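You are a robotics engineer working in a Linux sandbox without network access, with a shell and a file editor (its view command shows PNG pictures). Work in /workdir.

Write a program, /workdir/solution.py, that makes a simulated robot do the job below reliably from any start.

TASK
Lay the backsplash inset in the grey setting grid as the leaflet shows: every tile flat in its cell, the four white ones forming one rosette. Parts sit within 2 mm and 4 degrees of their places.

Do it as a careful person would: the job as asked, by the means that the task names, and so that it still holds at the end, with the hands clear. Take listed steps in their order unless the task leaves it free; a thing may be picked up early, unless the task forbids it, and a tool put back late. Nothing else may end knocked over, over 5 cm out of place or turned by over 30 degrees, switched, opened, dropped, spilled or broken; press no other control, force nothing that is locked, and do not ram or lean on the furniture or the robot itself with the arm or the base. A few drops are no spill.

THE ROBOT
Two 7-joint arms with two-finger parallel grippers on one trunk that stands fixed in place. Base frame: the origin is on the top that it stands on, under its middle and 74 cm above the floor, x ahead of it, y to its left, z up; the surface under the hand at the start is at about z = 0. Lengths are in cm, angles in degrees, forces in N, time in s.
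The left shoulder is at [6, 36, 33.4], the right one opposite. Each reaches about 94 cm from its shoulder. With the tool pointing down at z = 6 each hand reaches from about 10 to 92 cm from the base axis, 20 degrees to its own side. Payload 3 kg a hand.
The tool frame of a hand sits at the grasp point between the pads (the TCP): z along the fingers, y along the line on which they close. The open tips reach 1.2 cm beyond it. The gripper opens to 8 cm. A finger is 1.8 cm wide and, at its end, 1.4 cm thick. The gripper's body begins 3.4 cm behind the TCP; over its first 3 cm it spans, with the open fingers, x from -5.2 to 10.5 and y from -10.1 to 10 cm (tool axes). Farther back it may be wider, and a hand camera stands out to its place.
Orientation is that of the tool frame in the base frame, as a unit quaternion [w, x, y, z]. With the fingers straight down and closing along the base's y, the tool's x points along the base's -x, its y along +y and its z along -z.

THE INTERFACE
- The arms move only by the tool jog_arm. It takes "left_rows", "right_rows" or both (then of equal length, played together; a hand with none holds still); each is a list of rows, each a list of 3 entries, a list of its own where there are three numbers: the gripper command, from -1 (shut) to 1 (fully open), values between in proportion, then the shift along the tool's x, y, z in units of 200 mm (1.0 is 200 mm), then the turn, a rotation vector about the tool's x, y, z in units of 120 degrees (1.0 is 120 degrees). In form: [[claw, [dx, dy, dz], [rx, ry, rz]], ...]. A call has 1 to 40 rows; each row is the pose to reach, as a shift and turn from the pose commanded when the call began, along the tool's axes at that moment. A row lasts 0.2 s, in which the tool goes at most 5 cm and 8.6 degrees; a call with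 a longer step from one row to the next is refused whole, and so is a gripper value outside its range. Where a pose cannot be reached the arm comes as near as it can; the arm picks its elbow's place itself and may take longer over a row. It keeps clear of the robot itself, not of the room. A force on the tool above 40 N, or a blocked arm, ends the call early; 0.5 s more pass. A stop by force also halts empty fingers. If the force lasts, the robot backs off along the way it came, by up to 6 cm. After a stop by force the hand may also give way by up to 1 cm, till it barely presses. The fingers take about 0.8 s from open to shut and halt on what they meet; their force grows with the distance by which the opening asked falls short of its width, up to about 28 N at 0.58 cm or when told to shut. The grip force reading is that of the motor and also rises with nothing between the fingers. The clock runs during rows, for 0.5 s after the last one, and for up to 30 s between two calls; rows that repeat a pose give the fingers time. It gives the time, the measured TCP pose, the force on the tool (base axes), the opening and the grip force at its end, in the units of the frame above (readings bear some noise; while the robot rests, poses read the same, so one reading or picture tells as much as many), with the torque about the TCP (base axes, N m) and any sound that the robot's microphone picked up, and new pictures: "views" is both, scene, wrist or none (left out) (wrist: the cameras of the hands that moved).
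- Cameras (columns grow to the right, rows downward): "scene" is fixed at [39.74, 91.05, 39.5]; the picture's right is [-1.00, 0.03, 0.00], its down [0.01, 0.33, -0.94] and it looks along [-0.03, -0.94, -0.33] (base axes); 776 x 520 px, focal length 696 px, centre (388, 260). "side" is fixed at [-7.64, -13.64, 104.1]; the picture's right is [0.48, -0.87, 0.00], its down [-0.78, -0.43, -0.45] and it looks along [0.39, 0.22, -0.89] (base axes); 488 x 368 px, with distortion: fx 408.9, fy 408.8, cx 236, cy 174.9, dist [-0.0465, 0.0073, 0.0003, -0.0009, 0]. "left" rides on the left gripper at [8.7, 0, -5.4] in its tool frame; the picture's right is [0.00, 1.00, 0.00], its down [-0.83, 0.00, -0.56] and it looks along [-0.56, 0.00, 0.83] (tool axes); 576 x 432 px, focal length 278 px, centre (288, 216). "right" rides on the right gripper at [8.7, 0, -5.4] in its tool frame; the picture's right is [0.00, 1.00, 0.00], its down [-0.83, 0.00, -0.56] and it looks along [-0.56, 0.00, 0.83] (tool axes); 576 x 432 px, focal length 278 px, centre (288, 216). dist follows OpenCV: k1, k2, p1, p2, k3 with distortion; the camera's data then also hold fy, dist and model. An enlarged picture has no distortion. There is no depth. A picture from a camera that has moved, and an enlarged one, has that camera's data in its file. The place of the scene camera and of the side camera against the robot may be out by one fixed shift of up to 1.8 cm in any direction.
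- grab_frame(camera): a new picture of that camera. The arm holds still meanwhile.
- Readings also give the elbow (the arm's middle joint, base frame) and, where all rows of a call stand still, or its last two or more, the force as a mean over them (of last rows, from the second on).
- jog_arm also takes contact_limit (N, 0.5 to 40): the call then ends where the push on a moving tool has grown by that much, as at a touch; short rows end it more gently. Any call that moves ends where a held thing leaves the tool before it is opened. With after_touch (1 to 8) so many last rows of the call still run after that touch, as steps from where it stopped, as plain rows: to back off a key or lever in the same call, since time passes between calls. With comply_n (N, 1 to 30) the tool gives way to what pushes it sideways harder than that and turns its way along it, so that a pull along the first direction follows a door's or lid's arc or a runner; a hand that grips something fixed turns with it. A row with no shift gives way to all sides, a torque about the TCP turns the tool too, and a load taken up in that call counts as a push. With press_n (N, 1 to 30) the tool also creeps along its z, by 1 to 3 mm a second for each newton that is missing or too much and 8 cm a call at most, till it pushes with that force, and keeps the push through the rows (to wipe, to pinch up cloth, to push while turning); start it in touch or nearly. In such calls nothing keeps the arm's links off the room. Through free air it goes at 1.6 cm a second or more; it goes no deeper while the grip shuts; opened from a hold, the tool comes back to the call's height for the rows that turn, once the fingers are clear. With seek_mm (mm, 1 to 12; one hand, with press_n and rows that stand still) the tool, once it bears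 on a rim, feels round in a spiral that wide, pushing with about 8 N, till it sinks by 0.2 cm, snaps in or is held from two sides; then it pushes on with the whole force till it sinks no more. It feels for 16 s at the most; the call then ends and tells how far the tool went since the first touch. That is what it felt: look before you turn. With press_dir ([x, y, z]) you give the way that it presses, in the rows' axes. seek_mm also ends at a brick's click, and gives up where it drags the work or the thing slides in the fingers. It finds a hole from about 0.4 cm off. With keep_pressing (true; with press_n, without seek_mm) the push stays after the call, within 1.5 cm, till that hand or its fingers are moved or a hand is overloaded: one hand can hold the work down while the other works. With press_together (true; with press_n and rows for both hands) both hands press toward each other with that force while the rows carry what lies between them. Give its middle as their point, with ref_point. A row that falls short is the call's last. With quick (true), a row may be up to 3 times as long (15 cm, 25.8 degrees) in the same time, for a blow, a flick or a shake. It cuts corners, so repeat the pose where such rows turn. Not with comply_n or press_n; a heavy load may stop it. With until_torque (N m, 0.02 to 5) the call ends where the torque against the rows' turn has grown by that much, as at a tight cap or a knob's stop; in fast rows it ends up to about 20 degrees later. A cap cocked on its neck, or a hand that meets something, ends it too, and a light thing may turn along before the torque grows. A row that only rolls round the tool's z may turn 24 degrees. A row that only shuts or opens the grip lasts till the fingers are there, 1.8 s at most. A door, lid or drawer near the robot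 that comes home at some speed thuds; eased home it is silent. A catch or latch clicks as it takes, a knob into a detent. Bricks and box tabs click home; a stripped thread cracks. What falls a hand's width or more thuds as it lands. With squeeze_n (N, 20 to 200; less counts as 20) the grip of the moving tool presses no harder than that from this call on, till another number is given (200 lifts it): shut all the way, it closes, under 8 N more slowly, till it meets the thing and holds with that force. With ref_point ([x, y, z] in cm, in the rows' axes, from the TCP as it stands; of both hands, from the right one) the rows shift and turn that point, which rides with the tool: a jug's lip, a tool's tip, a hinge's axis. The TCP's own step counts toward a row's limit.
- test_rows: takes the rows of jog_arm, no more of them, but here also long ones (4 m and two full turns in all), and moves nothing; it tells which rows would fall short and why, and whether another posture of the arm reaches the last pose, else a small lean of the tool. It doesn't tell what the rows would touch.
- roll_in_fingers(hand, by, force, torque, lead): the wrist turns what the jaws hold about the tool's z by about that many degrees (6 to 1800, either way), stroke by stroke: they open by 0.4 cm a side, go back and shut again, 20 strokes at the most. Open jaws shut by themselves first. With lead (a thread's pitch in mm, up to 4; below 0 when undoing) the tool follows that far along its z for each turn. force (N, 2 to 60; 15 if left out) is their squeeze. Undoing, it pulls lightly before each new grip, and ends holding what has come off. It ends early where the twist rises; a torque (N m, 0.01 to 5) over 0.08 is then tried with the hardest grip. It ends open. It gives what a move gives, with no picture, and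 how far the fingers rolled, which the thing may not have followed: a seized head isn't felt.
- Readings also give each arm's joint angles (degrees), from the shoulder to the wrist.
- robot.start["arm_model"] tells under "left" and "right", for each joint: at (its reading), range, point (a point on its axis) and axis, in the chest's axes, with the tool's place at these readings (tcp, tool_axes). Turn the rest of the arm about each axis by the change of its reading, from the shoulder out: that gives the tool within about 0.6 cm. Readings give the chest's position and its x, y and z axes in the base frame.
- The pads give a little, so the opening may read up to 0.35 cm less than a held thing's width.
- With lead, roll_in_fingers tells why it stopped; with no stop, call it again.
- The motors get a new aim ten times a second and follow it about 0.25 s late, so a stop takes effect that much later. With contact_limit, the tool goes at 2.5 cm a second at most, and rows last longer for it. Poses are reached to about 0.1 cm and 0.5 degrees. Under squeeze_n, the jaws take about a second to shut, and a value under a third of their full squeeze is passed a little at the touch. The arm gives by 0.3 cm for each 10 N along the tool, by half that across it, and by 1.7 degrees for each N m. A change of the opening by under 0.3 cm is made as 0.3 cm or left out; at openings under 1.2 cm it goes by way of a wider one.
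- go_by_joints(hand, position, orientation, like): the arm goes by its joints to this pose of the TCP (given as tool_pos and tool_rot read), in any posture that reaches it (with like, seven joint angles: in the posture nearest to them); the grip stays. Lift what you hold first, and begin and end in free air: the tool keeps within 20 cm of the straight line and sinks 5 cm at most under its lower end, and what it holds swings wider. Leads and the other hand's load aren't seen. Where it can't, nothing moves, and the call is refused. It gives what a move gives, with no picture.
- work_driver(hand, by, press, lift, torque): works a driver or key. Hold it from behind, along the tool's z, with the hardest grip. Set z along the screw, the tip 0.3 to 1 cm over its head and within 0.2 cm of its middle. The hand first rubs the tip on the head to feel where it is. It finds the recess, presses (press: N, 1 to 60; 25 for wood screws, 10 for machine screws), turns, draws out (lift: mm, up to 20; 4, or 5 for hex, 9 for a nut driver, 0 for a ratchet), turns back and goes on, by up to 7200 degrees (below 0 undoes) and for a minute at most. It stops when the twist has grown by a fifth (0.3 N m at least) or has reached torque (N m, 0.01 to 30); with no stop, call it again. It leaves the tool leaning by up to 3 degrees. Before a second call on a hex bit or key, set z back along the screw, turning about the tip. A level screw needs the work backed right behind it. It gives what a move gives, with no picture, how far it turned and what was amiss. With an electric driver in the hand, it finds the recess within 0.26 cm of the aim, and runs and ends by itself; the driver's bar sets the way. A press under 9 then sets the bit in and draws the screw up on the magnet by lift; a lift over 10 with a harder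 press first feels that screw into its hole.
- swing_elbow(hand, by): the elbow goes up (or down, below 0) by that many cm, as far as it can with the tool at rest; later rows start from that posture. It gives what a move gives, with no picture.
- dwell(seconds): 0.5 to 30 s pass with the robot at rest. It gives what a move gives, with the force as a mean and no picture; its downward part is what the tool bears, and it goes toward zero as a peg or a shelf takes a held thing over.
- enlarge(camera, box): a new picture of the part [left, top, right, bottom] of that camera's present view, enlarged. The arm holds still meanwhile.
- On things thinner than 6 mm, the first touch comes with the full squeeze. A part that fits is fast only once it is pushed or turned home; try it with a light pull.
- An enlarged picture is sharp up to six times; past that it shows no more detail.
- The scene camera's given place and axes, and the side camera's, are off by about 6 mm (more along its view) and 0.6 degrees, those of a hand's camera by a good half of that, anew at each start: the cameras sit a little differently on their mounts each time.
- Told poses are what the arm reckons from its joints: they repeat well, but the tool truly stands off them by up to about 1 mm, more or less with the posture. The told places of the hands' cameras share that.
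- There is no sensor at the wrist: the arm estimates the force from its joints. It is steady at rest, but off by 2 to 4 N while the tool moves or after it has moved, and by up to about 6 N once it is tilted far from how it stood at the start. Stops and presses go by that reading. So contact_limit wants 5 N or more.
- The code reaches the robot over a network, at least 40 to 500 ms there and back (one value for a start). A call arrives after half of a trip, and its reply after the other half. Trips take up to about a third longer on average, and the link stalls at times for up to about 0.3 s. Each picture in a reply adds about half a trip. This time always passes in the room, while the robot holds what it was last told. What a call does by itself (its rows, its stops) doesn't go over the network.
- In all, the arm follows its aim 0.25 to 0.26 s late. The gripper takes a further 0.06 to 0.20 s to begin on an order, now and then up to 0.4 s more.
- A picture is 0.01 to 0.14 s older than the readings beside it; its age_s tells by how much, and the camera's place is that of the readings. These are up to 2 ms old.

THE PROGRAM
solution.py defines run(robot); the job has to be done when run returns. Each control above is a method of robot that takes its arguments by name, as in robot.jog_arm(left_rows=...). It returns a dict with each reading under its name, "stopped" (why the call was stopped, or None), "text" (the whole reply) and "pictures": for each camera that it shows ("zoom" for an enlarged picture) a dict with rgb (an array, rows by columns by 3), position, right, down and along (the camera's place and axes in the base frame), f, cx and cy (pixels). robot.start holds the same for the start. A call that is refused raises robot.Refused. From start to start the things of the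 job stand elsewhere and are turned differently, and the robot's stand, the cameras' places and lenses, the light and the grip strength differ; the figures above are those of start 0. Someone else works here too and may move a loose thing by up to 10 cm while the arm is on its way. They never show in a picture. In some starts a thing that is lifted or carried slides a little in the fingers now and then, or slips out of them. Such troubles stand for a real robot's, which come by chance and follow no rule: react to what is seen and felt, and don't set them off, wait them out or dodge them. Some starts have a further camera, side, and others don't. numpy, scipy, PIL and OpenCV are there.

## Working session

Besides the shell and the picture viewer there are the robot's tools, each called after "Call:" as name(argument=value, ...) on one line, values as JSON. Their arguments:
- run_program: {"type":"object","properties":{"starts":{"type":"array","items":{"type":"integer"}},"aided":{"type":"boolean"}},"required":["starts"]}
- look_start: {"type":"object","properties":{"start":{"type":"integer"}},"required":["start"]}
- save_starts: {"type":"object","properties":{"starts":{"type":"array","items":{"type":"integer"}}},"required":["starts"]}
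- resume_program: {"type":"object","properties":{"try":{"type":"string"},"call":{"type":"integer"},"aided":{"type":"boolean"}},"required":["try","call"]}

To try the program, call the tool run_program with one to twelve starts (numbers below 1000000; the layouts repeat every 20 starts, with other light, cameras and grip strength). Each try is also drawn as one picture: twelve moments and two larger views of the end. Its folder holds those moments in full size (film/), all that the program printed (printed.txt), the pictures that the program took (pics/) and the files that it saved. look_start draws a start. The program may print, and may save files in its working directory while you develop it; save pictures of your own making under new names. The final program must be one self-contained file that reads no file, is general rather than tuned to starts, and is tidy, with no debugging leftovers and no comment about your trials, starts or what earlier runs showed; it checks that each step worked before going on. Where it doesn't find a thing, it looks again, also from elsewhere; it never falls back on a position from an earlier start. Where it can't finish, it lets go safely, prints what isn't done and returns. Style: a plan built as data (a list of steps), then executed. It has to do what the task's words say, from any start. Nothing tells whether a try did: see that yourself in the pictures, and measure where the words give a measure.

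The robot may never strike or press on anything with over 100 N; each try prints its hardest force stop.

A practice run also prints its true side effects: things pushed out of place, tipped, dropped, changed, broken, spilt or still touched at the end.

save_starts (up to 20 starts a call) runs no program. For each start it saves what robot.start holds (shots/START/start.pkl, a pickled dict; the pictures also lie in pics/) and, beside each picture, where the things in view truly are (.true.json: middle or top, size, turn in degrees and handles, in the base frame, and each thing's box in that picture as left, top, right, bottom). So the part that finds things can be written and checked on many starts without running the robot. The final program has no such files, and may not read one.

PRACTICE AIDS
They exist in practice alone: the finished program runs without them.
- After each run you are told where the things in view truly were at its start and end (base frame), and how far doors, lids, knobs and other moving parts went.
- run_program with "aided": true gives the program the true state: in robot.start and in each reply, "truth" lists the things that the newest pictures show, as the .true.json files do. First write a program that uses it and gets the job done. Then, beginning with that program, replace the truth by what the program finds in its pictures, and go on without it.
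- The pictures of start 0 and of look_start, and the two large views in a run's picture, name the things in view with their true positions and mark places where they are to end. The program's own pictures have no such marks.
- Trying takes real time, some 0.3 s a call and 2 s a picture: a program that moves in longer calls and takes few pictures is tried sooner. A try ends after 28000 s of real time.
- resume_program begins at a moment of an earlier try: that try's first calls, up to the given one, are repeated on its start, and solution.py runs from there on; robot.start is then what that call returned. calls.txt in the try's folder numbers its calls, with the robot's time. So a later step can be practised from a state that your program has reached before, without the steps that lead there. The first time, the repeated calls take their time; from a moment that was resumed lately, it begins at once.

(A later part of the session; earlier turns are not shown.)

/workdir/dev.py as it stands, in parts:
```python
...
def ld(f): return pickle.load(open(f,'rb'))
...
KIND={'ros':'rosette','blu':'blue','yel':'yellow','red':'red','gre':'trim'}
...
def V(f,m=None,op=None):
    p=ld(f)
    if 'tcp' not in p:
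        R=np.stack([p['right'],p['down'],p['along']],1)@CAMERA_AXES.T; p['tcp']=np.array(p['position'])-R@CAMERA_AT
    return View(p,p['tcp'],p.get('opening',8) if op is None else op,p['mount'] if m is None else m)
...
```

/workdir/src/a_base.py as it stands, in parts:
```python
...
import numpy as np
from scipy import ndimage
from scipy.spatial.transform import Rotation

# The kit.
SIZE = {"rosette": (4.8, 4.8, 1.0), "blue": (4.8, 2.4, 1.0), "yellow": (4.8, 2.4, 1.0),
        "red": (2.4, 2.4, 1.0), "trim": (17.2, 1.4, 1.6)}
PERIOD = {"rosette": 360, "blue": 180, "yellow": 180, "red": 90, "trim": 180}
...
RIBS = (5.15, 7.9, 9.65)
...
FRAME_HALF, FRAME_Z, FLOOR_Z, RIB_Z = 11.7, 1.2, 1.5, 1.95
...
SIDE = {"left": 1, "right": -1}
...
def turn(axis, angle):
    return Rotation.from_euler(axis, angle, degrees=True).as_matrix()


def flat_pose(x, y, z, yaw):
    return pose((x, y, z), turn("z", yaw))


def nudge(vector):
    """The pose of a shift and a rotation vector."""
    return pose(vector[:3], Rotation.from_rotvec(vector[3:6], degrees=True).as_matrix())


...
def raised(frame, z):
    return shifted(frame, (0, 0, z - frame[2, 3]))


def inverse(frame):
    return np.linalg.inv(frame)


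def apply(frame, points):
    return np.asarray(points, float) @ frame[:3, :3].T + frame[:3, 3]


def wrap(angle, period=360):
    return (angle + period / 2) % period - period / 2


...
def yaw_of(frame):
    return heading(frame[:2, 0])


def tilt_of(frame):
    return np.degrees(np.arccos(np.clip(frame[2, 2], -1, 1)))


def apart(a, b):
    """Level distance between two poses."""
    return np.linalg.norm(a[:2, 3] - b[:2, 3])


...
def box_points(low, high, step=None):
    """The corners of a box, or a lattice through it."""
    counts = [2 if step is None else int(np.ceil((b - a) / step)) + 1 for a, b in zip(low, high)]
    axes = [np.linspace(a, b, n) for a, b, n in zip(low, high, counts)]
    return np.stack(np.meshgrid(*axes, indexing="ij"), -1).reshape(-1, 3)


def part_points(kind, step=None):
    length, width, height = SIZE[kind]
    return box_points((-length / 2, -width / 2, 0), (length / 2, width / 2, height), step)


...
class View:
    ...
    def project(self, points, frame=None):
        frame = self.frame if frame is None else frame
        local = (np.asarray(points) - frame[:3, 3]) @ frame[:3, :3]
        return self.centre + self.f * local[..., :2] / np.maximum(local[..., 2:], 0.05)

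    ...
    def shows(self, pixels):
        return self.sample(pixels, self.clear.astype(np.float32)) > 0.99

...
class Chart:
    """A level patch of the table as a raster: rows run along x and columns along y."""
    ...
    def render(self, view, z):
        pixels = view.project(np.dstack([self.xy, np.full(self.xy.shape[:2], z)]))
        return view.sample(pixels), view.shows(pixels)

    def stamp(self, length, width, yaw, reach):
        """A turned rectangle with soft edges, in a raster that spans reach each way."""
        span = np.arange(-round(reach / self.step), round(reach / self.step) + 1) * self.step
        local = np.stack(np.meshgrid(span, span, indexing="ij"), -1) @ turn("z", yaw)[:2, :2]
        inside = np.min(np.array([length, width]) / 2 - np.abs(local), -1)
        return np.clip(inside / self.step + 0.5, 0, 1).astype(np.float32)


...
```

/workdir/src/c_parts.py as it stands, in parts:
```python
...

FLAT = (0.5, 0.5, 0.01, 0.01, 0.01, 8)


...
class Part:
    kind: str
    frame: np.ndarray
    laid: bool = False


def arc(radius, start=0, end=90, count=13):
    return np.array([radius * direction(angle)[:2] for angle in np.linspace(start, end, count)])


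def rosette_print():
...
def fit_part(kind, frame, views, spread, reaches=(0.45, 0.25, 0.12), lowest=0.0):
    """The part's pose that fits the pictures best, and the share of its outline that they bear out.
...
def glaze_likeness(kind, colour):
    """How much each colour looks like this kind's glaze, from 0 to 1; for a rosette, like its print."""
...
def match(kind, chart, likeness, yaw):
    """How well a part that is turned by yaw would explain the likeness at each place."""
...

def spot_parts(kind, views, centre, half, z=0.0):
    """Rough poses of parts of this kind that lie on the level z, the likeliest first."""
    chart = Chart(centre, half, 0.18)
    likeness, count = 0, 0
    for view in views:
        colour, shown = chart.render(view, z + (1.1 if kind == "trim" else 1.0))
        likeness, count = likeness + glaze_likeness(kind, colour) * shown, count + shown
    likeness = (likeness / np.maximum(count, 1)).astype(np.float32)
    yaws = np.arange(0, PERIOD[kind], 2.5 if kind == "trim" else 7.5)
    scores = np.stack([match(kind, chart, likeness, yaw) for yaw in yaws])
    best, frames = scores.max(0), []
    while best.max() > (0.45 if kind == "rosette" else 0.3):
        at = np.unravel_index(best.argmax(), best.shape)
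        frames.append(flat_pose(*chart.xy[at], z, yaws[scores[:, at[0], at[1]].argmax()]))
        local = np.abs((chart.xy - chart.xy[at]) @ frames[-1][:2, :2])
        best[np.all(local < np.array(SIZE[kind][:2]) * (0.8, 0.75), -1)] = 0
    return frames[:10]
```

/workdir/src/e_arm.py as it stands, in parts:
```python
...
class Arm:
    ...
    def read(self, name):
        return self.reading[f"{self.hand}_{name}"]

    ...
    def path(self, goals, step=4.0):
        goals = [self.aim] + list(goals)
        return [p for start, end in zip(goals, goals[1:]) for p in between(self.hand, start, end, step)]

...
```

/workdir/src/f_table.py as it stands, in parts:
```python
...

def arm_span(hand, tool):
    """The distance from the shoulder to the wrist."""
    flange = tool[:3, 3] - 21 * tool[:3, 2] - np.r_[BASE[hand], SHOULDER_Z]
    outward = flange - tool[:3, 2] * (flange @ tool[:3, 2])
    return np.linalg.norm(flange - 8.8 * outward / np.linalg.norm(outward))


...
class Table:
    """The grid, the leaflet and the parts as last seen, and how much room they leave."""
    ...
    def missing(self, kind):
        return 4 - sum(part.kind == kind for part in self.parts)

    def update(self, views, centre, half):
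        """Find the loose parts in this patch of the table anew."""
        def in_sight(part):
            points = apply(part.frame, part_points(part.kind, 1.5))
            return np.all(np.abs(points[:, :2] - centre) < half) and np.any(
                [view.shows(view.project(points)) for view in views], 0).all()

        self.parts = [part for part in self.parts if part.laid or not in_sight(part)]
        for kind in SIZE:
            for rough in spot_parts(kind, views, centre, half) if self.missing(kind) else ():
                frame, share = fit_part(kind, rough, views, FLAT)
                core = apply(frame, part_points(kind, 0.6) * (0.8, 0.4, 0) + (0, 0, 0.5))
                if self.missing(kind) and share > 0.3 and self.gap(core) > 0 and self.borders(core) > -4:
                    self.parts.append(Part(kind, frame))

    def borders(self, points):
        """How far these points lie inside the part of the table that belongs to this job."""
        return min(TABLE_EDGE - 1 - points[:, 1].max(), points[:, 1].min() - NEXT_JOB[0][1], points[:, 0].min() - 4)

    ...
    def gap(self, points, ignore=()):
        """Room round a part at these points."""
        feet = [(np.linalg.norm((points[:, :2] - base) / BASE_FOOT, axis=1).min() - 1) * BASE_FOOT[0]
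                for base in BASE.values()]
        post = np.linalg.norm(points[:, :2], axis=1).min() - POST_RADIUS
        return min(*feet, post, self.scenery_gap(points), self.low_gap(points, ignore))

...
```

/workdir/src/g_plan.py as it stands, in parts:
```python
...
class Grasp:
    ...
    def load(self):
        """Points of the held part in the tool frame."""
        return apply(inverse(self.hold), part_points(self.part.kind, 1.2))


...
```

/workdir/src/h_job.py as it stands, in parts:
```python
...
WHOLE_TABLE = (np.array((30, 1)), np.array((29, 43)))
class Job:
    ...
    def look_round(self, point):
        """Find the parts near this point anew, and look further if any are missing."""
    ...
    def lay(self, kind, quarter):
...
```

View /workdir/tmp/m.png

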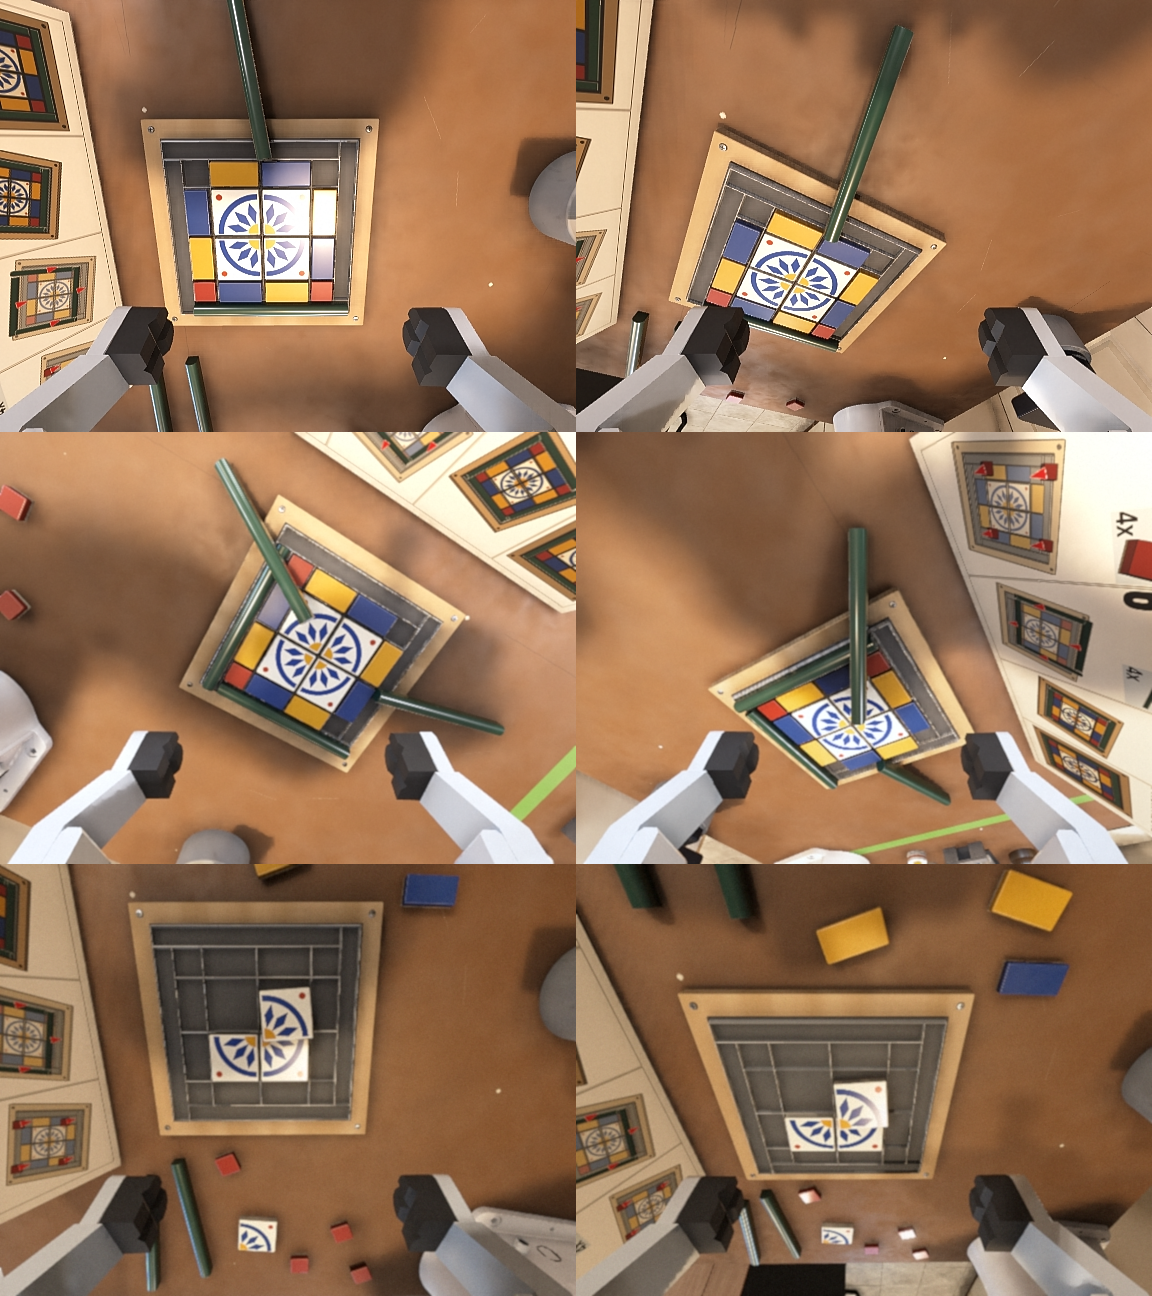

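```bash
cd /workdir && cat t_det.py | head -50; cat t_plan.py | head -60; python3 - <<'E'
import pickle
p=pickle.load(open('runs/019_start1/v084_look_round.pkl','rb'))
print(p['truth'][:3]); print(p.keys())
E
```

```text
exec(open('dev.py').read())
cal=ld('tmp/cal.pkl')
ids=[int(a) for a in sys.argv[1:]] or range(20)
out={}
for i in ids:
    vs=[V(f'data/{i}/{h}_{n}.pkl',cal[i,h][1]) for h in SIDE for n in ('top','side','base','trim')]
    T=truth(i); line=f'{i}: '; errs=[]; parts=[]
    leaf=spot_leaflet([V(f'data/{i}/right_leaf.pkl',cal[i,'right'][1]),vs[0],vs[4]])
    for k in SIZE:
        fr=spot_parts(k,vs,(31,1),np.array((28,42)))
        res=[fit_part(k,f,vs,(0.5,0.5,0.01,0.01,0.01,8)) for f in fr[:5]]
        line+=f'{k[:3]} '+' '.join('%.2f'%q+('' if q>0.7 and n<4 else '(%.0f,%.0f)'%tuple(f[:2,3])) for n,(f,q) in enumerate(res))+' | '
        parts+=[(k,f) for f,q in res[:4]]
        for t in T:
            if KIND[t['name'][:3]]!=k: continue
            d=[np.linalg.norm(f[:2,3]-t['centre'][:2]) for f,q in res[:4]]
            if not d or min(d)>0.3: line+=f"MISS {t['centre']} {min(d+[99]):.2f} "; continue
    print(line); out[i]=(cal[i,'right'][0],leaf,parts)
pickle.dump(out,open('tmp/layouts.pkl','wb'))
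exec(open('dev.py').read())
lay=ld('tmp/layouts.pkl')
ids=[int(a) for a in sys.argv[1:]] or range(20)
def cell_of(grid,kind,q):
    x,y,yaw=CELL[kind]; return grid@flat_pose(0,0,0,90*q)@flat_pose(x,y,FLOOR_Z,yaw)
for i in ids:
    T=Table(); T.grid,T.leaflet,ps=lay[i]; T.parts=[Part(k,raised(f,0)) for k,f in ps]
    line=f'{i}: '; t0=time.time(); worst=0
    for kind in SIZE:
      for q in range(4):
        cell=cell_of(T.grid,kind,q)
        for attempt in range(4):
            t=time.time()
            opts=[(g.cost+c,g,f) for p in T.loose(kind) for g in grasps(T,p,'lay') for c,f in releases(T,g,cell)[:2]]
            opts.sort(key=lambda o:o[0]); done=False
            for c,g,f in opts:
                if next(routes(T,g.hand,g.tool,f@g.hold,g.width,g),None):
                    done=True; break
            worst=max(worst,time.time()-t)
            if done:
                line+=f'{g.hand[0]}{f[2,3]-1.5:.1f}'+(f'/{tilt_of(f):.0f}' if tilt_of(f)>1 else '')+('t' if g.opening-g.width<1 else '')+' '; g.part.frame=cell; g.part.laid=True; break
            p=T.loose(kind)[0]
            gs=sorted(grasps(T,p,'shift'),key=lambda g:g.cost); moved=False
            for g in gs:
                s=next((s for s in free_spots(T,g,p.frame) if can_lay(T,Part(kind,s),cell,[p])),None)
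                if s is not None:
                    line+=f'[shift {p.frame[:2,3].round()} {np.abs(g.hold[:2,3]).max():.1f} t{180-tilt_of(g.hold):.0f}->{s[:2,3].round()} {time.time()-t:.0f}s] '; p.frame=s; moved=True; break
            if moved: continue
            P=next(pushes(T,p,[None]),None); how='push'
            if not P:
                how='rake'; rakes={}
                for r in sorted((r for tr in T.loose('trim') for r in grasps(T,tr,'rake')),key=lambda r:r.cost):
                    rakes.setdefault((r.hand,round(r.hold[2,0],2),r.hold[0,3]*r.hold[1,1]>0),r)
                P=next(pushes(T,p,list(rakes.values())),None)
            if not P: line+=f'[STUCK {p.frame[:2,3]} {time.time()-t:.0f}s] '; p.laid=True; p.frame=cell; break
            if P.rake: how+=f' tilt{180-tilt_of(P.rake.hold):.0f} roll{np.degrees(np.arcsin(P.start[2,1])):.0f}'
            line+=f'[{how} {P.hand[0]} {p.frame[:2,3].round()}->{P.result[:2,3].round()} {time.time()-t:.0f}s] '; p.frame=P.result
      line+='| '
    print(line,f'{time.time()-t0:.0f}s worst {worst:.1f}',flush=True)
[{'name': 'rosette tile', 'centre': [31.6, 1.2, 2.0], 'size': [4.8, 4.8, 1.0], 'yaw': -90.0, 'tilt': 0, 'foot_top_z': [1.5, 2.5]}, {'name': 'blue border tile', 'centre': [31.6, -2.7, 2.0], 'size': [4.8, 2.4, 1.0], 'yaw': 1.0, 'tilt': 0, 'foot_top_z': [1.5, 2.5]}, {'name': 'yellow border tile', 'centre': [31.6, 10.4, 2.0], 'size': [4.8, 2.4, 1.0], 'yaw': -180.0, 'tilt': 0, 'foot_top_z': [1.5, 2.5]}]
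dict_keys(['rgb', 'f', 'cx', 'cy', 'position', 'right', 'down', 'along', 'opening', 'tcp', 'mount', 'grid', 'hand', 'step', 't', 'arms', 'truth', 'held', 'parts', 'leaflet'])
```

```bash
cd /workdir && cp -r src tmp/src_v1 && python3 - <<'E'
import re
def sub(f,a,b,n=1):
    s=open(f).read(); assert a in s,(f,a); open(f,'w').write(s.replace(a,b,n))
sub('src/a_base.py',"from scipy import ndimage\n","from scipy import ndimage\nfrom scipy.optimize import linprog\n")
sub('src/c_parts.py','''FLAT = (0.5, 0.5, 0.01, 0.01, 0.01, 8)
''','''# How far a first guess at a pose may be off, in shifts and turns.
FLAT = (0.5, 0.5, 0.01, 0.01, 0.01, 8)
ASKEW = (0.7, 0.7, 0.4, 7, 7, 8)
''')
sub('src/c_parts.py','''    laid: bool = False
''','''    laid: bool = False

    @property
    def astray(self):
        """Whether a loose part lies on anything but the bare table."""
        return not self.laid and (self.frame[2, 3] > 0.25 or tilt_of(self.frame) > 5)
''')
s=open('src/c_parts.py').read()
s=s[:s.index('def spot_parts')]+'''def spot_parts(kind, views, centre, half, z, known):
    """Scores and rough poses of parts of this kind that lie on the level z, apart from the known ones."""
    def within(frame, size):
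        return np.all(np.abs((chart.xy - frame[:2, 3]) @ turn("z", yaw_of(frame))[:2, :2]) < size, -1)

    chart, size = Chart(centre, half, 0.18), np.array(SIZE[kind][:2])
    likeness, count = 0, 0
    for view in views:
        colour, shown = chart.render(view, z + (1.1 if kind == "trim" else 1.0))
        likeness, count = likeness + glaze_likeness(kind, colour) * shown, count + shown
    likeness = (likeness / np.maximum(count, 1)).astype(np.float32)
    for part in known:
        likeness[within(part.frame, size / 2 + 0.3)] *= 0.35
    yaws = np.arange(0, PERIOD[kind], 2.5 if kind == "trim" else 7.5)
    scores = np.stack([match(kind, chart, likeness, yaw) for yaw in yaws])
    best, found = scores.max(0), []
    while best.max() > (0.45 if kind == "rosette" else 0.3) and len(found) < 8:
        at = np.unravel_index(best.argmax(), best.shape)
        frame = flat_pose(*chart.xy[at], z, yaws[scores[:, at[0], at[1]].argmax()])
        found.append((best[at], frame))
        best[within(frame, size * (0.8, 0.75))] = 0
    return found
'''
open('src/c_parts.py','w').write(s)
s=open('src/f_table.py').read()
a,b=s.index('    def update('),s.index('    def borders(')
s=s[:a]+'''    def update(self, views, centre, half, levels=(0,)):
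        """Find the loose parts in this patch of the table anew; levels are the heights that they may lie at."""
        def in_sight(part):
            points = apply(part.frame, part_points(part.kind, 1.5))
            return np.all(np.abs(points[:, :2] - centre) < half) and np.any(
                [view.shows(view.project(points)) for view in views], 0).all()

        self.parts = [part for part in self.parts if part.laid or not in_sight(part)]
        sightings = [sighting for kind in SIZE if self.missing(kind)
                     for sighting in self.sightings(kind, views, centre, half, levels)]
        for _, part in sorted(sightings, key=lambda sighting: -sighting[0]):
            if self.missing(part.kind) and self.has_room(part):
                self.parts.append(part)

    def sightings(self, kind, views, centre, half, levels):
        """What the pictures show that may be a part of this kind: merit and part."""
        known, sure = [part for part in self.parts if part.kind == kind], []
        for level in levels:
            for score, rough in spot_parts(kind, views, centre, half, level, known):
                if any(apart(rough, frame) < 1.2 for frame in sure):
                    continue
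                if level == 0:
                    frame, share = fit_part(kind, rough, views, FLAT)
                    if share > 0.3:
                        yield score + share + 0.15, Part(kind, frame)
                    if share > 0.75:
                        sure.append(frame)
                        continue
                for guess in (rough, self.resting(kind, rough)) if len(levels) > 1 else ():
                    frame, share = fit_part(kind, guess, views, ASKEW, (0.8, 0.5, 0.25, 0.12))
                    if share > 0.4 and Part(kind, frame).astray:
                        yield score + share, Part(kind, frame)

    def has_room(self, new):
        """Whether a part can really be where it seems to be."""
        length, width, height = SIZE[new.kind]
        core = np.array([length / 2 - 0.3, width / 2 - 0.3, 0])
        core = apply(new.frame, box_points((0, 0, 0.7 * height) - core, (0, 0, 0.7 * height) + core, 0.5))
        twins = [part for part in self.parts if part.kind == new.kind and apart(part.frame, new.frame) < 0.8
                 and abs(wrap(yaw_of(part.frame) - yaw_of(new.frame), PERIOD[new.kind])) < 12]
        return not twins and self.gap(core) > 0 and self.borders(core) > -4

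    def heights(self, points):
        """How high the things under these points reach."""
        def covers(frame, half):
            return np.all(np.abs(apply(inverse(frame), points * (1, 1, 0) + (0, 0, frame[2, 3]))[:, :2]) < half, 1)

        tops = [FRAME_Z * covers(self.grid, FRAME_HALF), RIB_Z * covers(self.grid, RIBS[2] + 0.15)]
        tops += [(part.frame[2, 3] + SIZE[part.kind][2]) * covers(part.frame, np.array(SIZE[part.kind][:2]) / 2)
                 for part in self.parts]
        return np.max(tops, 0)

    def resting(self, kind, frame):
        """The pose in which a part would come to rest if it were let down here."""
        foot = part_points(kind, 0.4) * (1, 1, 0)
        ground = self.heights(apply(frame, foot))
        along, across, z = linprog((0, 0, 1), -(foot + (0, 0, 1)), -ground, bounds=[(-0.5, 0.5)] * 2 + [(0, None)]).x
        return raised(frame, z) @ nudge((0, 0, 0, *np.degrees(np.arctan([across, -along])), 0))

'''+s[b:]
open('src/f_table.py','w').write(s)
E
cat > t_stray.py <<'E'
from dev import *
def table_of(p):
    T=Table(); T.grid,T.leaflet=p['grid'],p['leaflet']; T.parts=[Part(*q) for q in p['parts']]; return T
def episodes(run):
    fs=sorted(glob.glob(f'runs/{run}/v*look_round.pkl')); out=[]
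    for f in fs:
        n=int(os.path.basename(f)[1:].split('_')[0])
        if out and out[-1][-1][0]==n-1: out[-1].append((n,f))
        else: out.append([(n,f)])
    return out
def compare(T,p,only=True):
    out=[]
    for t in p['truth'] or []:
        k=KIND.get(t['name'][:3]); c=np.array(t['centre'])
        if not k: continue
        mids=[(np.linalg.norm(apply(q.frame,(0,0,SIZE[k][2]/2))-c),q) for q in T.parts if q.kind==k]
        d,q=min(mids,key=lambda m:m[0],default=(99,None))
        odd=abs(c[2]-SIZE[k][2]/2)>0.15 or t['tilt']>2
        if d>0.25 or (odd and not q.laid) or (not q.laid and q.astray):
            out.append(f"   true {k} {c} yaw {t['yaw']} tilt {t['tilt']} -> "+(f"d {apply(q.frame,(0,0,SIZE[k][2]/2))-c} yaw {wrap(yaw_of(q.frame)-t['yaw'],90):.0f} tilt {tilt_of(q.frame):.0f} laid {q.laid}" if d<3 else 'NOT FOUND'))
    return out
if __name__=='__main__':
  for run in sys.argv[1:]:
    run,*only=run.split(':')
    for ep in episodes(run):
        if only and str(ep[0][0]) not in only: continue
        p=ld(ep[0][1]); T=table_of(p); vs=[V(f) for _,f in ep]; t0=time.time()
        v=vs[0]; ray=v.frame[:3,2]; point=p.get('point',v.eye[:2])
        T.update(vs,np.array(point[:2]),21,(0,1.2,2.4))
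        print(run,[n for n,_ in ep],'%.1fs'%(time.time()-t0),'missing',{k:T.missing(k) for k in SIZE if T.missing(k)},'astray',[(q.kind,q.frame[:3,3].round(1).tolist()) for q in T.parts if q.astray])
        print(*compare(T,p),sep='\n')
E
python3 t_stray.py 018_start3 019_start1 017_start1 018_start1
```

```text
018_start3 [29, 30] 7.4s missing {} astray [('rosette', [31.4, 2.2, 2.1])]
   true rosette [31.4  2.2  2.6] yaw -86.0 tilt 13 -> d [ 0.049 -0.113 -0.006] yaw 0 tilt 12 laid False
018_start3 [40, 41] 5.1s missing {'rosette': 1} astray []
   true rosette [31.4  2.2  2.6] yaw -86.0 tilt 13 -> NOT FOUND
019_start1 [38, 39] 2.0s missing {} astray [('trim', [35.1, -12.4, 1.2])]
   true trim [ 35.2 -12.6   1.9] yaw -80.0 tilt 7 -> d [-0.028  0.126  0.115] yaw -0 tilt 6 laid False
019_start1 [57, 58] 2.1s missing {} astray [('trim', [35.2, -12.4, 0.9])]
   true trim [ 35.2 -12.5   1.9] yaw -80.0 tilt 7 -> d [-0.022 -0.003 -0.18 ] yaw 0 tilt 7 laid False
019_start1 [71, 72] 2.0s missing {} astray [('trim', [35.4, -12.4, 1.3])]
   true trim [ 35.3 -12.4   1.9] yaw -79.0 tilt 7 -> d [ 0.08  -0.149  0.154] yaw 0 tilt 8 laid False
019_start1 [83, 84] 1.9s missing {} astray [('trim', [41.3, 14.4, 2.5]), ('trim', [25.8, 4.7, 2.5])]
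   true trim [41.4 14.5  3.3] yaw -120.0 tilt 19 -> d [-0.007  0.078 -0.08 ] yaw 0 tilt 18 laid False
   true trim [ 35.3 -12.4   1.9] yaw -79.0 tilt 7 -> NOT FOUND
018_start1 [32] 4.0s missing {} astray []

018_start1 [34] 3.2s missing {} astray []

018_start1 [36] 3.1s missing {} astray []

018_start1 [43] 3.0s missing {} astray []

018_start1 [80] 0.6s missing {} astray []

018_start1 [84] 2.0s missing {} astray []

018_start1 [136] 1.4s missing {} astray []
```

```bash
cd /workdir && python3 - <<'E'
def sub(f,a,b,n=1):
    s=open(f).read(); assert a in s,(f,a); open(f,'w').write(s.replace(a,b,n))
sub('src/a_base.py','''    def stamp(self, length''','''    def hidden(self, view, z, bodies):
        """Where these bodies, each given by its corners, show in the render of the level z."""
        mask = np.zeros(self.xy.shape[:2], np.uint8)
        for rays in (corners - view.eye for corners in bodies):
            cells = ((view.eye + rays * (z - view.eye[2]) / rays[:, 2:])[:, :2] - self.origin) / self.step
            cv2.fillConvexPoly(mask, cv2.convexHull(np.round(cells[:, ::-1]).astype(np.int32)), 1)
        return mask

    def stamp(self, length''')
s=open('src/c_parts.py').read()
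s=s[:s.index('def spot_parts')]+'''def spot_parts(kind, views, centre, half, z, known):
    """Scores and rough poses of parts of this kind that lie on the level z, apart from the known ones."""
    chart, top = Chart(centre, half, 0.18), z + (1.1 if kind == "trim" else 1.0)
    bodies = [apply(part.frame, part_points(kind)) for part in known]
    likeness, count = 0, 0
    for view in views:
        colour, shown = chart.render(view, top)
        likeness += glaze_likeness(kind, colour) * shown * (1 - 0.7 * chart.hidden(view, top, bodies))
        count += shown
    likeness = (likeness / np.maximum(count, 1)).astype(np.float32)
    yaws = np.arange(0, PERIOD[kind], 2.5 if kind == "trim" else 7.5)
    scores = np.stack([match(kind, chart, likeness, yaw) for yaw in yaws])
    best, found = scores.max(0), []
    while best.max() > (0.45 if kind == "rosette" else 0.3) and len(found) < 8:
        at = np.unravel_index(best.argmax(), best.shape)
        frame = flat_pose(*chart.xy[at], z, yaws[scores[:, at[0], at[1]].argmax()])
        found.append((best[at], frame))
        local = np.abs((chart.xy - chart.xy[at]) @ frame[:2, :2])
        best[np.all(local < np.array(SIZE[kind][:2]) * (0.8, 0.75), -1)] = 0
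    return found
'''
open('src/c_parts.py','w').write(s)
sub('src/f_table.py','''        twins = [part for part in self.parts if part.kind == new.kind and apart(part.frame, new.frame) < 0.8
                 and''','''        twins = [part for part in self.parts if part.kind == new.kind
                 and covers(part.frame, np.add((length, width), 0.6), core).mean() > 0.85
                 and''')
sub('src/f_table.py','''        def covers(frame, half):
            return np.all(np.abs(apply(inverse(frame), points * (1, 1, 0) + (0, 0, frame[2, 3]))[:, :2]) < half, 1)

        tops = [FRAME_Z * covers(self.grid, FRAME_HALF), RIB_Z * covers(self.grid, RIBS[2] + 0.15)]
        tops += [(part.frame[2, 3] + SIZE[part.kind][2]) * covers(part.frame, np.array(SIZE[part.kind][:2]) / 2)
                 for part in self.parts]
''','''        tops = [FRAME_Z * covers(self.grid, 2 * FRAME_HALF, points), RIB_Z * covers(self.grid, 2 * RIBS[2], points)]
        tops += [(part.frame[2, 3] + SIZE[part.kind][2]) * covers(part.frame, SIZE[part.kind][:2], points)
                 for part in self.parts]
''')
sub('src/f_table.py','''def arm_span(''','''def covers(frame, size, points):
    """Which points lie over or under a rectangle of this size."""
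    local = (points[:, :2] - frame[:2, 3]) @ turn("z", yaw_of(frame))[:2, :2]
    return np.all(2 * np.abs(local) < size, 1)


def arm_span(''')
E
python3 t_stray.py 018_start3 019_start1
cat > t_det.py <<'E'
from dev import *
cal=ld('tmp/cal.pkl'); lay=ld('tmp/layouts.pkl')
for i in [int(a) for a in sys.argv[1:]] or range(20):
    vs=[V(f'data/{i}/{h}_{n}.pkl',cal[i,h][1]) for h in SIDE for n in ('top','side','base','trim')]
    T=Table(); T.grid,T.leaflet,ps=lay[i]; t0=time.time(); T.update(vs,*WHOLE_TABLE)
    worst=max(min([apart(f,q.frame) for q in T.parts if q.kind==k]+[99]) for k,f in ps)
    print(i,len(T.parts),'%.2f'%worst,'%.0fs'%(time.time()-t0),end=' | ',flush=True)
E
python3 t_det.py
```

```text
018_start3 [29, 30] 7.1s missing {} astray [('rosette', [31.4, 2.2, 2.1])]
   true rosette [31.4  2.2  2.6] yaw -86.0 tilt 13 -> d [ 0.049 -0.113 -0.006] yaw 0 tilt 12 laid False
018_start3 [40, 41] 4.7s missing {'rosette': 1} astray []
   true rosette [31.4  2.2  2.6] yaw -86.0 tilt 13 -> NOT FOUND
019_start1 [38, 39] 1.6s missing {} astray [('trim', [35.1, -12.4, 1.2])]
   true trim [ 35.2 -12.6   1.9] yaw -80.0 tilt 7 -> d [-0.028  0.126  0.115] yaw -0 tilt 6 laid False
019_start1 [57, 58] 1.7s missing {} astray [('trim', [35.2, -12.4, 0.9])]
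   true trim [ 35.2 -12.5   1.9] yaw -80.0 tilt 7 -> d [-0.021 -0.003 -0.18 ] yaw 0 tilt 7 laid False
019_start1 [71, 72] 1.6s missing {} astray [('trim', [35.4, -12.4, 1.3])]
   true trim [ 35.3 -12.4   1.9] yaw -79.0 tilt 7 -> d [ 0.08  -0.149  0.154] yaw 0 tilt 8 laid False
019_start1 [83, 84] 1.4s missing {'trim': 1} astray [('trim', [41.3, 14.4, 2.5])]
   true trim [41.4 14.5  3.3] yaw -120.0 tilt 19 -> d [-0.007  0.078 -0.08 ] yaw 0 tilt 18 laid False
   true trim [ 35.3 -12.4   1.9] yaw -79.0 tilt 7 -> NOT FOUND
0 20 0.00 4s | 1 20 0.01 4s | 2 20 0.03 4s | 3 20 0.01 4s | 4 20 0.01 4s | 5 20 0.01 4s | 6 20 0.00 4s | 7 20 0.06 4s | 8 20 0.09 4s | 9 20 0.03 4s | 10 20 0.12 4s | 11 20 0.01 4s | 12 20 0.01 4s | 13 20 0.01 4s | 14 20 0.02 4s | 15 20 0.16 4s | 16 20 0.02 4s | 17 20 0.01 4s | 18 20 0.01 4s | 19 20 0.01 4s | 
```

```bash
cd /workdir && grep -h -o "stop: .*" runs/019_start1/log.txt | sed -E 's/[0-9.]+/N/g' | sort | uniq -c | sort -rn | head; grep -h "    text" runs/019_start1/log.txt | sed -E 's/[0-9.]+/N/g' | sort | uniq -c | sort -rn | head; cat runs/019_start1/printed.txt | cut -c1-220 | head -60
```

```text
     47 stop: None
      6 stop: stopped in row N (left hand): the force on the tool changed by as much as was asked; the commanded pose now lies on the row's line, as far along as the tool got
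      4 stop: stopped in row N (right hand): the force on the tool changed by as much as was asked; the commanded pose now lies on the row's line, as far along as the tool got
      2 stop: stopped in row N (left hand): the force on the tool passed its limit at N N (the readings are from after the stop); the commanded pose is now the measured one
      1 stop: stopped in row N (right hand): the held thing left the tool; the commanded pose is now the measured one
      1 stop: stopped in row N (left hand): the held thing left the tool; the commanded pose is now the measured one
    251     text stops so far: N, the hardest at N N
yellow 0 (0, 0.17, 0)
  seen [ 0.071 -0.045] 1.0 0.5 truth [([0.01, 0.04], 1, [1.5, 2.5])]
  feel True 0.01 [0.0, -0.7, 1.9] stopped in row 10 (left hand): the force on the tool changed by as much as was asked; the commanded pose now lies on the row's line, as far along as the tool got 2.8
  press 0.0 [-1.2, 0.9, 7.7] 1.8 []
  drag [ 0.202 -0.01   0.   ] [1.8, -0.9, 6.1] 3.3 []
  up 1.79
  seen [0.088 0.013] 1.1 0.39 truth [([0.01, 0.04], 0, [1.5, 2.5])]
yellow 1 (0.3, -0.25, 0)
  seen [0.316 0.052] 0.2 0.61 truth [([0.24, -0.15], 0, [1.5, 3.4])]
  feel True 0.36 [-0.5, -1.3, 1.8] stopped in row 8 (left hand): the force on the tool changed by as much as was asked; the commanded pose now lies on the row's line, as far along as the tool got 2.5
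  press 0.36 [-0.7, -0.7, 5.6] 1.7 []
  drag [ 0.03  -0.096  0.01 ] [0.3, -2.3, 5.6] 3.6 []
  up 1.92
  seen [ 0.043 -0.1  ] 0.2 0.5 truth [([0.04, -0.05], 0, [1.5, 2.5])]
yellow 2 (0, 0, 7)
  seen [-0.043  0.021] 1.6 0.5 truth []
  feel True 0.01 [-1.2, -0.6, 0.3] stopped in row 11 (left hand): the force on the tool changed by as much as was asked; the commanded pose now lies on the row's line, as far along as the tool got 2.9
  press 0.0 [-1.9, 0.5, 7.8] 1.8 []
  drag [ 0.075 -0.068  0.01 ] [0.1, -3.2, 3.9] 3.5 []
  up 1.86
  seen [-0.03   0.007] -0.2 0.5 truth []
yellow 3 (0.1, 0.55, 0)
  seen [ 0.07  -0.214] -0.8 0.5 truth [([-0.08, -0.29], -1, [1.5, 3.0])]
  feel True 0.45 [-0.3, -1.2, 1.0] stopped in row 8 (left hand): the force on the tool changed by as much as was asked; the commanded pose now lies on the row's line, as far along as the tool got 2.5
  press 0.44 [-1.7, -0.3, 6.1] 1.7 []
  drag [ 0.027 -0.023  0.02 ] [-0.7, -1.2, 6.0] 3.8 []
  up 1.8
  seen [ 0.029 -0.071] -0.1 0.67 truth [([0.02, 0.01], 0, [1.5, 2.5])]
red 0 (0.2, 0, 0)
  seen [0.061 0.12 ] 0.1 0.5 truth []
  feel True 0.04 [0.6, -0.9, 0.9] stopped in row 10 (left hand): the force on the tool changed by as much as was asked; the commanded pose now lies on the row's line, as far along as the tool got 2.8
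  press 0.01 [-0.3, 0.0, 4.2] 1.8 []
  drag [-0.02 -0.19  0.02] [0.2, -0.9, 1.6] 2.7 ['stops so far: 1, the hardest at 40 N', 'stopped in row 10 (left hand): the force on the tool passed its limit at 40 N (the readings are from after the stop); the commande
  up 1.98
  seen [-0.017  0.112] -0.3 0.5 truth []
red 1 (-0.3, 0.3, 8)
  seen [-0.011 -0.129] 0.3 1.0 truth [([-0.0, -0.24], 1, [1.5, 3.0])]
  feel True 0.48 [1.3, -1.6, -0.7] stopped in row 8 (right hand): the force on the tool changed by as much as was asked; the commanded pose now lies on the row's line, as far along as the tool got 2.3
  press 0.46 [-0.3, -4.7, 6.6] 1.7 ['stops so far: 1, the hardest at 40 N']
  drag [-0.026  0.046  0.02 ] [1.0, -4.8, 7.3] 3.6 ['stops so far: 1, the hardest at 40 N']
  up 1.76
  seen [-0.038  0.085] 0.2 0.44 truth [([-0.1, -0.04], 0, [1.5, 2.5])]
none red
trim 1 (0.3, 0, 0)
  seen [0.463 0.133] 1.6 0.85 truth []
  feel True 0.29 [3.1, -1.4, 1.0] stopped in row 8 (right hand): the force on the tool changed by as much as was asked; the commanded pose now lies on the row's line, as far along as the tool got 2.5
  press 0.28 [2.4, -3.2, 6.2] 1.7 ['stops so far: 1, the hardest at 40 N']
  drag [ 0.047 -0.02   0.04 ] [1.1, -0.8, 4.9] 4.0 ['stops so far: 1, the hardest at 40 N']
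  up 1.68
  seen [-0.122  0.116] 1.8 0.74 truth []
the right arm stopped: stopped in row 6 (right hand): the held thing left the tool; the commanded pose is now the measured one
trim 2 (0, 0.25, 0)
  seen [-0.237 -0.073] 0.0 0.68 truth [([-0.15, -0.04], 0, [1.5, 3.5])]
  feel True 0.26 [-1.3, -1.3, 1.0] stopped in row 8 (left hand): the force on the tool changed by as much as was asked; the commanded pose now lies on the row's line, as far along as the tool got 2.4
  press 0.24 [-2.5, 0.0, 8.3] 1.8 ['stops so far: 1, the hardest at 40 N']
  drag [-0.006 -0.169  0.01 ] [-1.3, -0.8, -0.1] 2.8 ['stops so far: 2, the hardest at 40 N', 'stopped in row 11 (left hand): the force on the tool passed its limit at 40 N (the readings are from after the stop); the com
  up 1.99
  seen [-0.022 -0.077] 0.1 0.79 truth [([0.05, -0.04], 0, [1.5, 3.1])]
the left arm fell short of its aim
the right arm fell short of its aim
```

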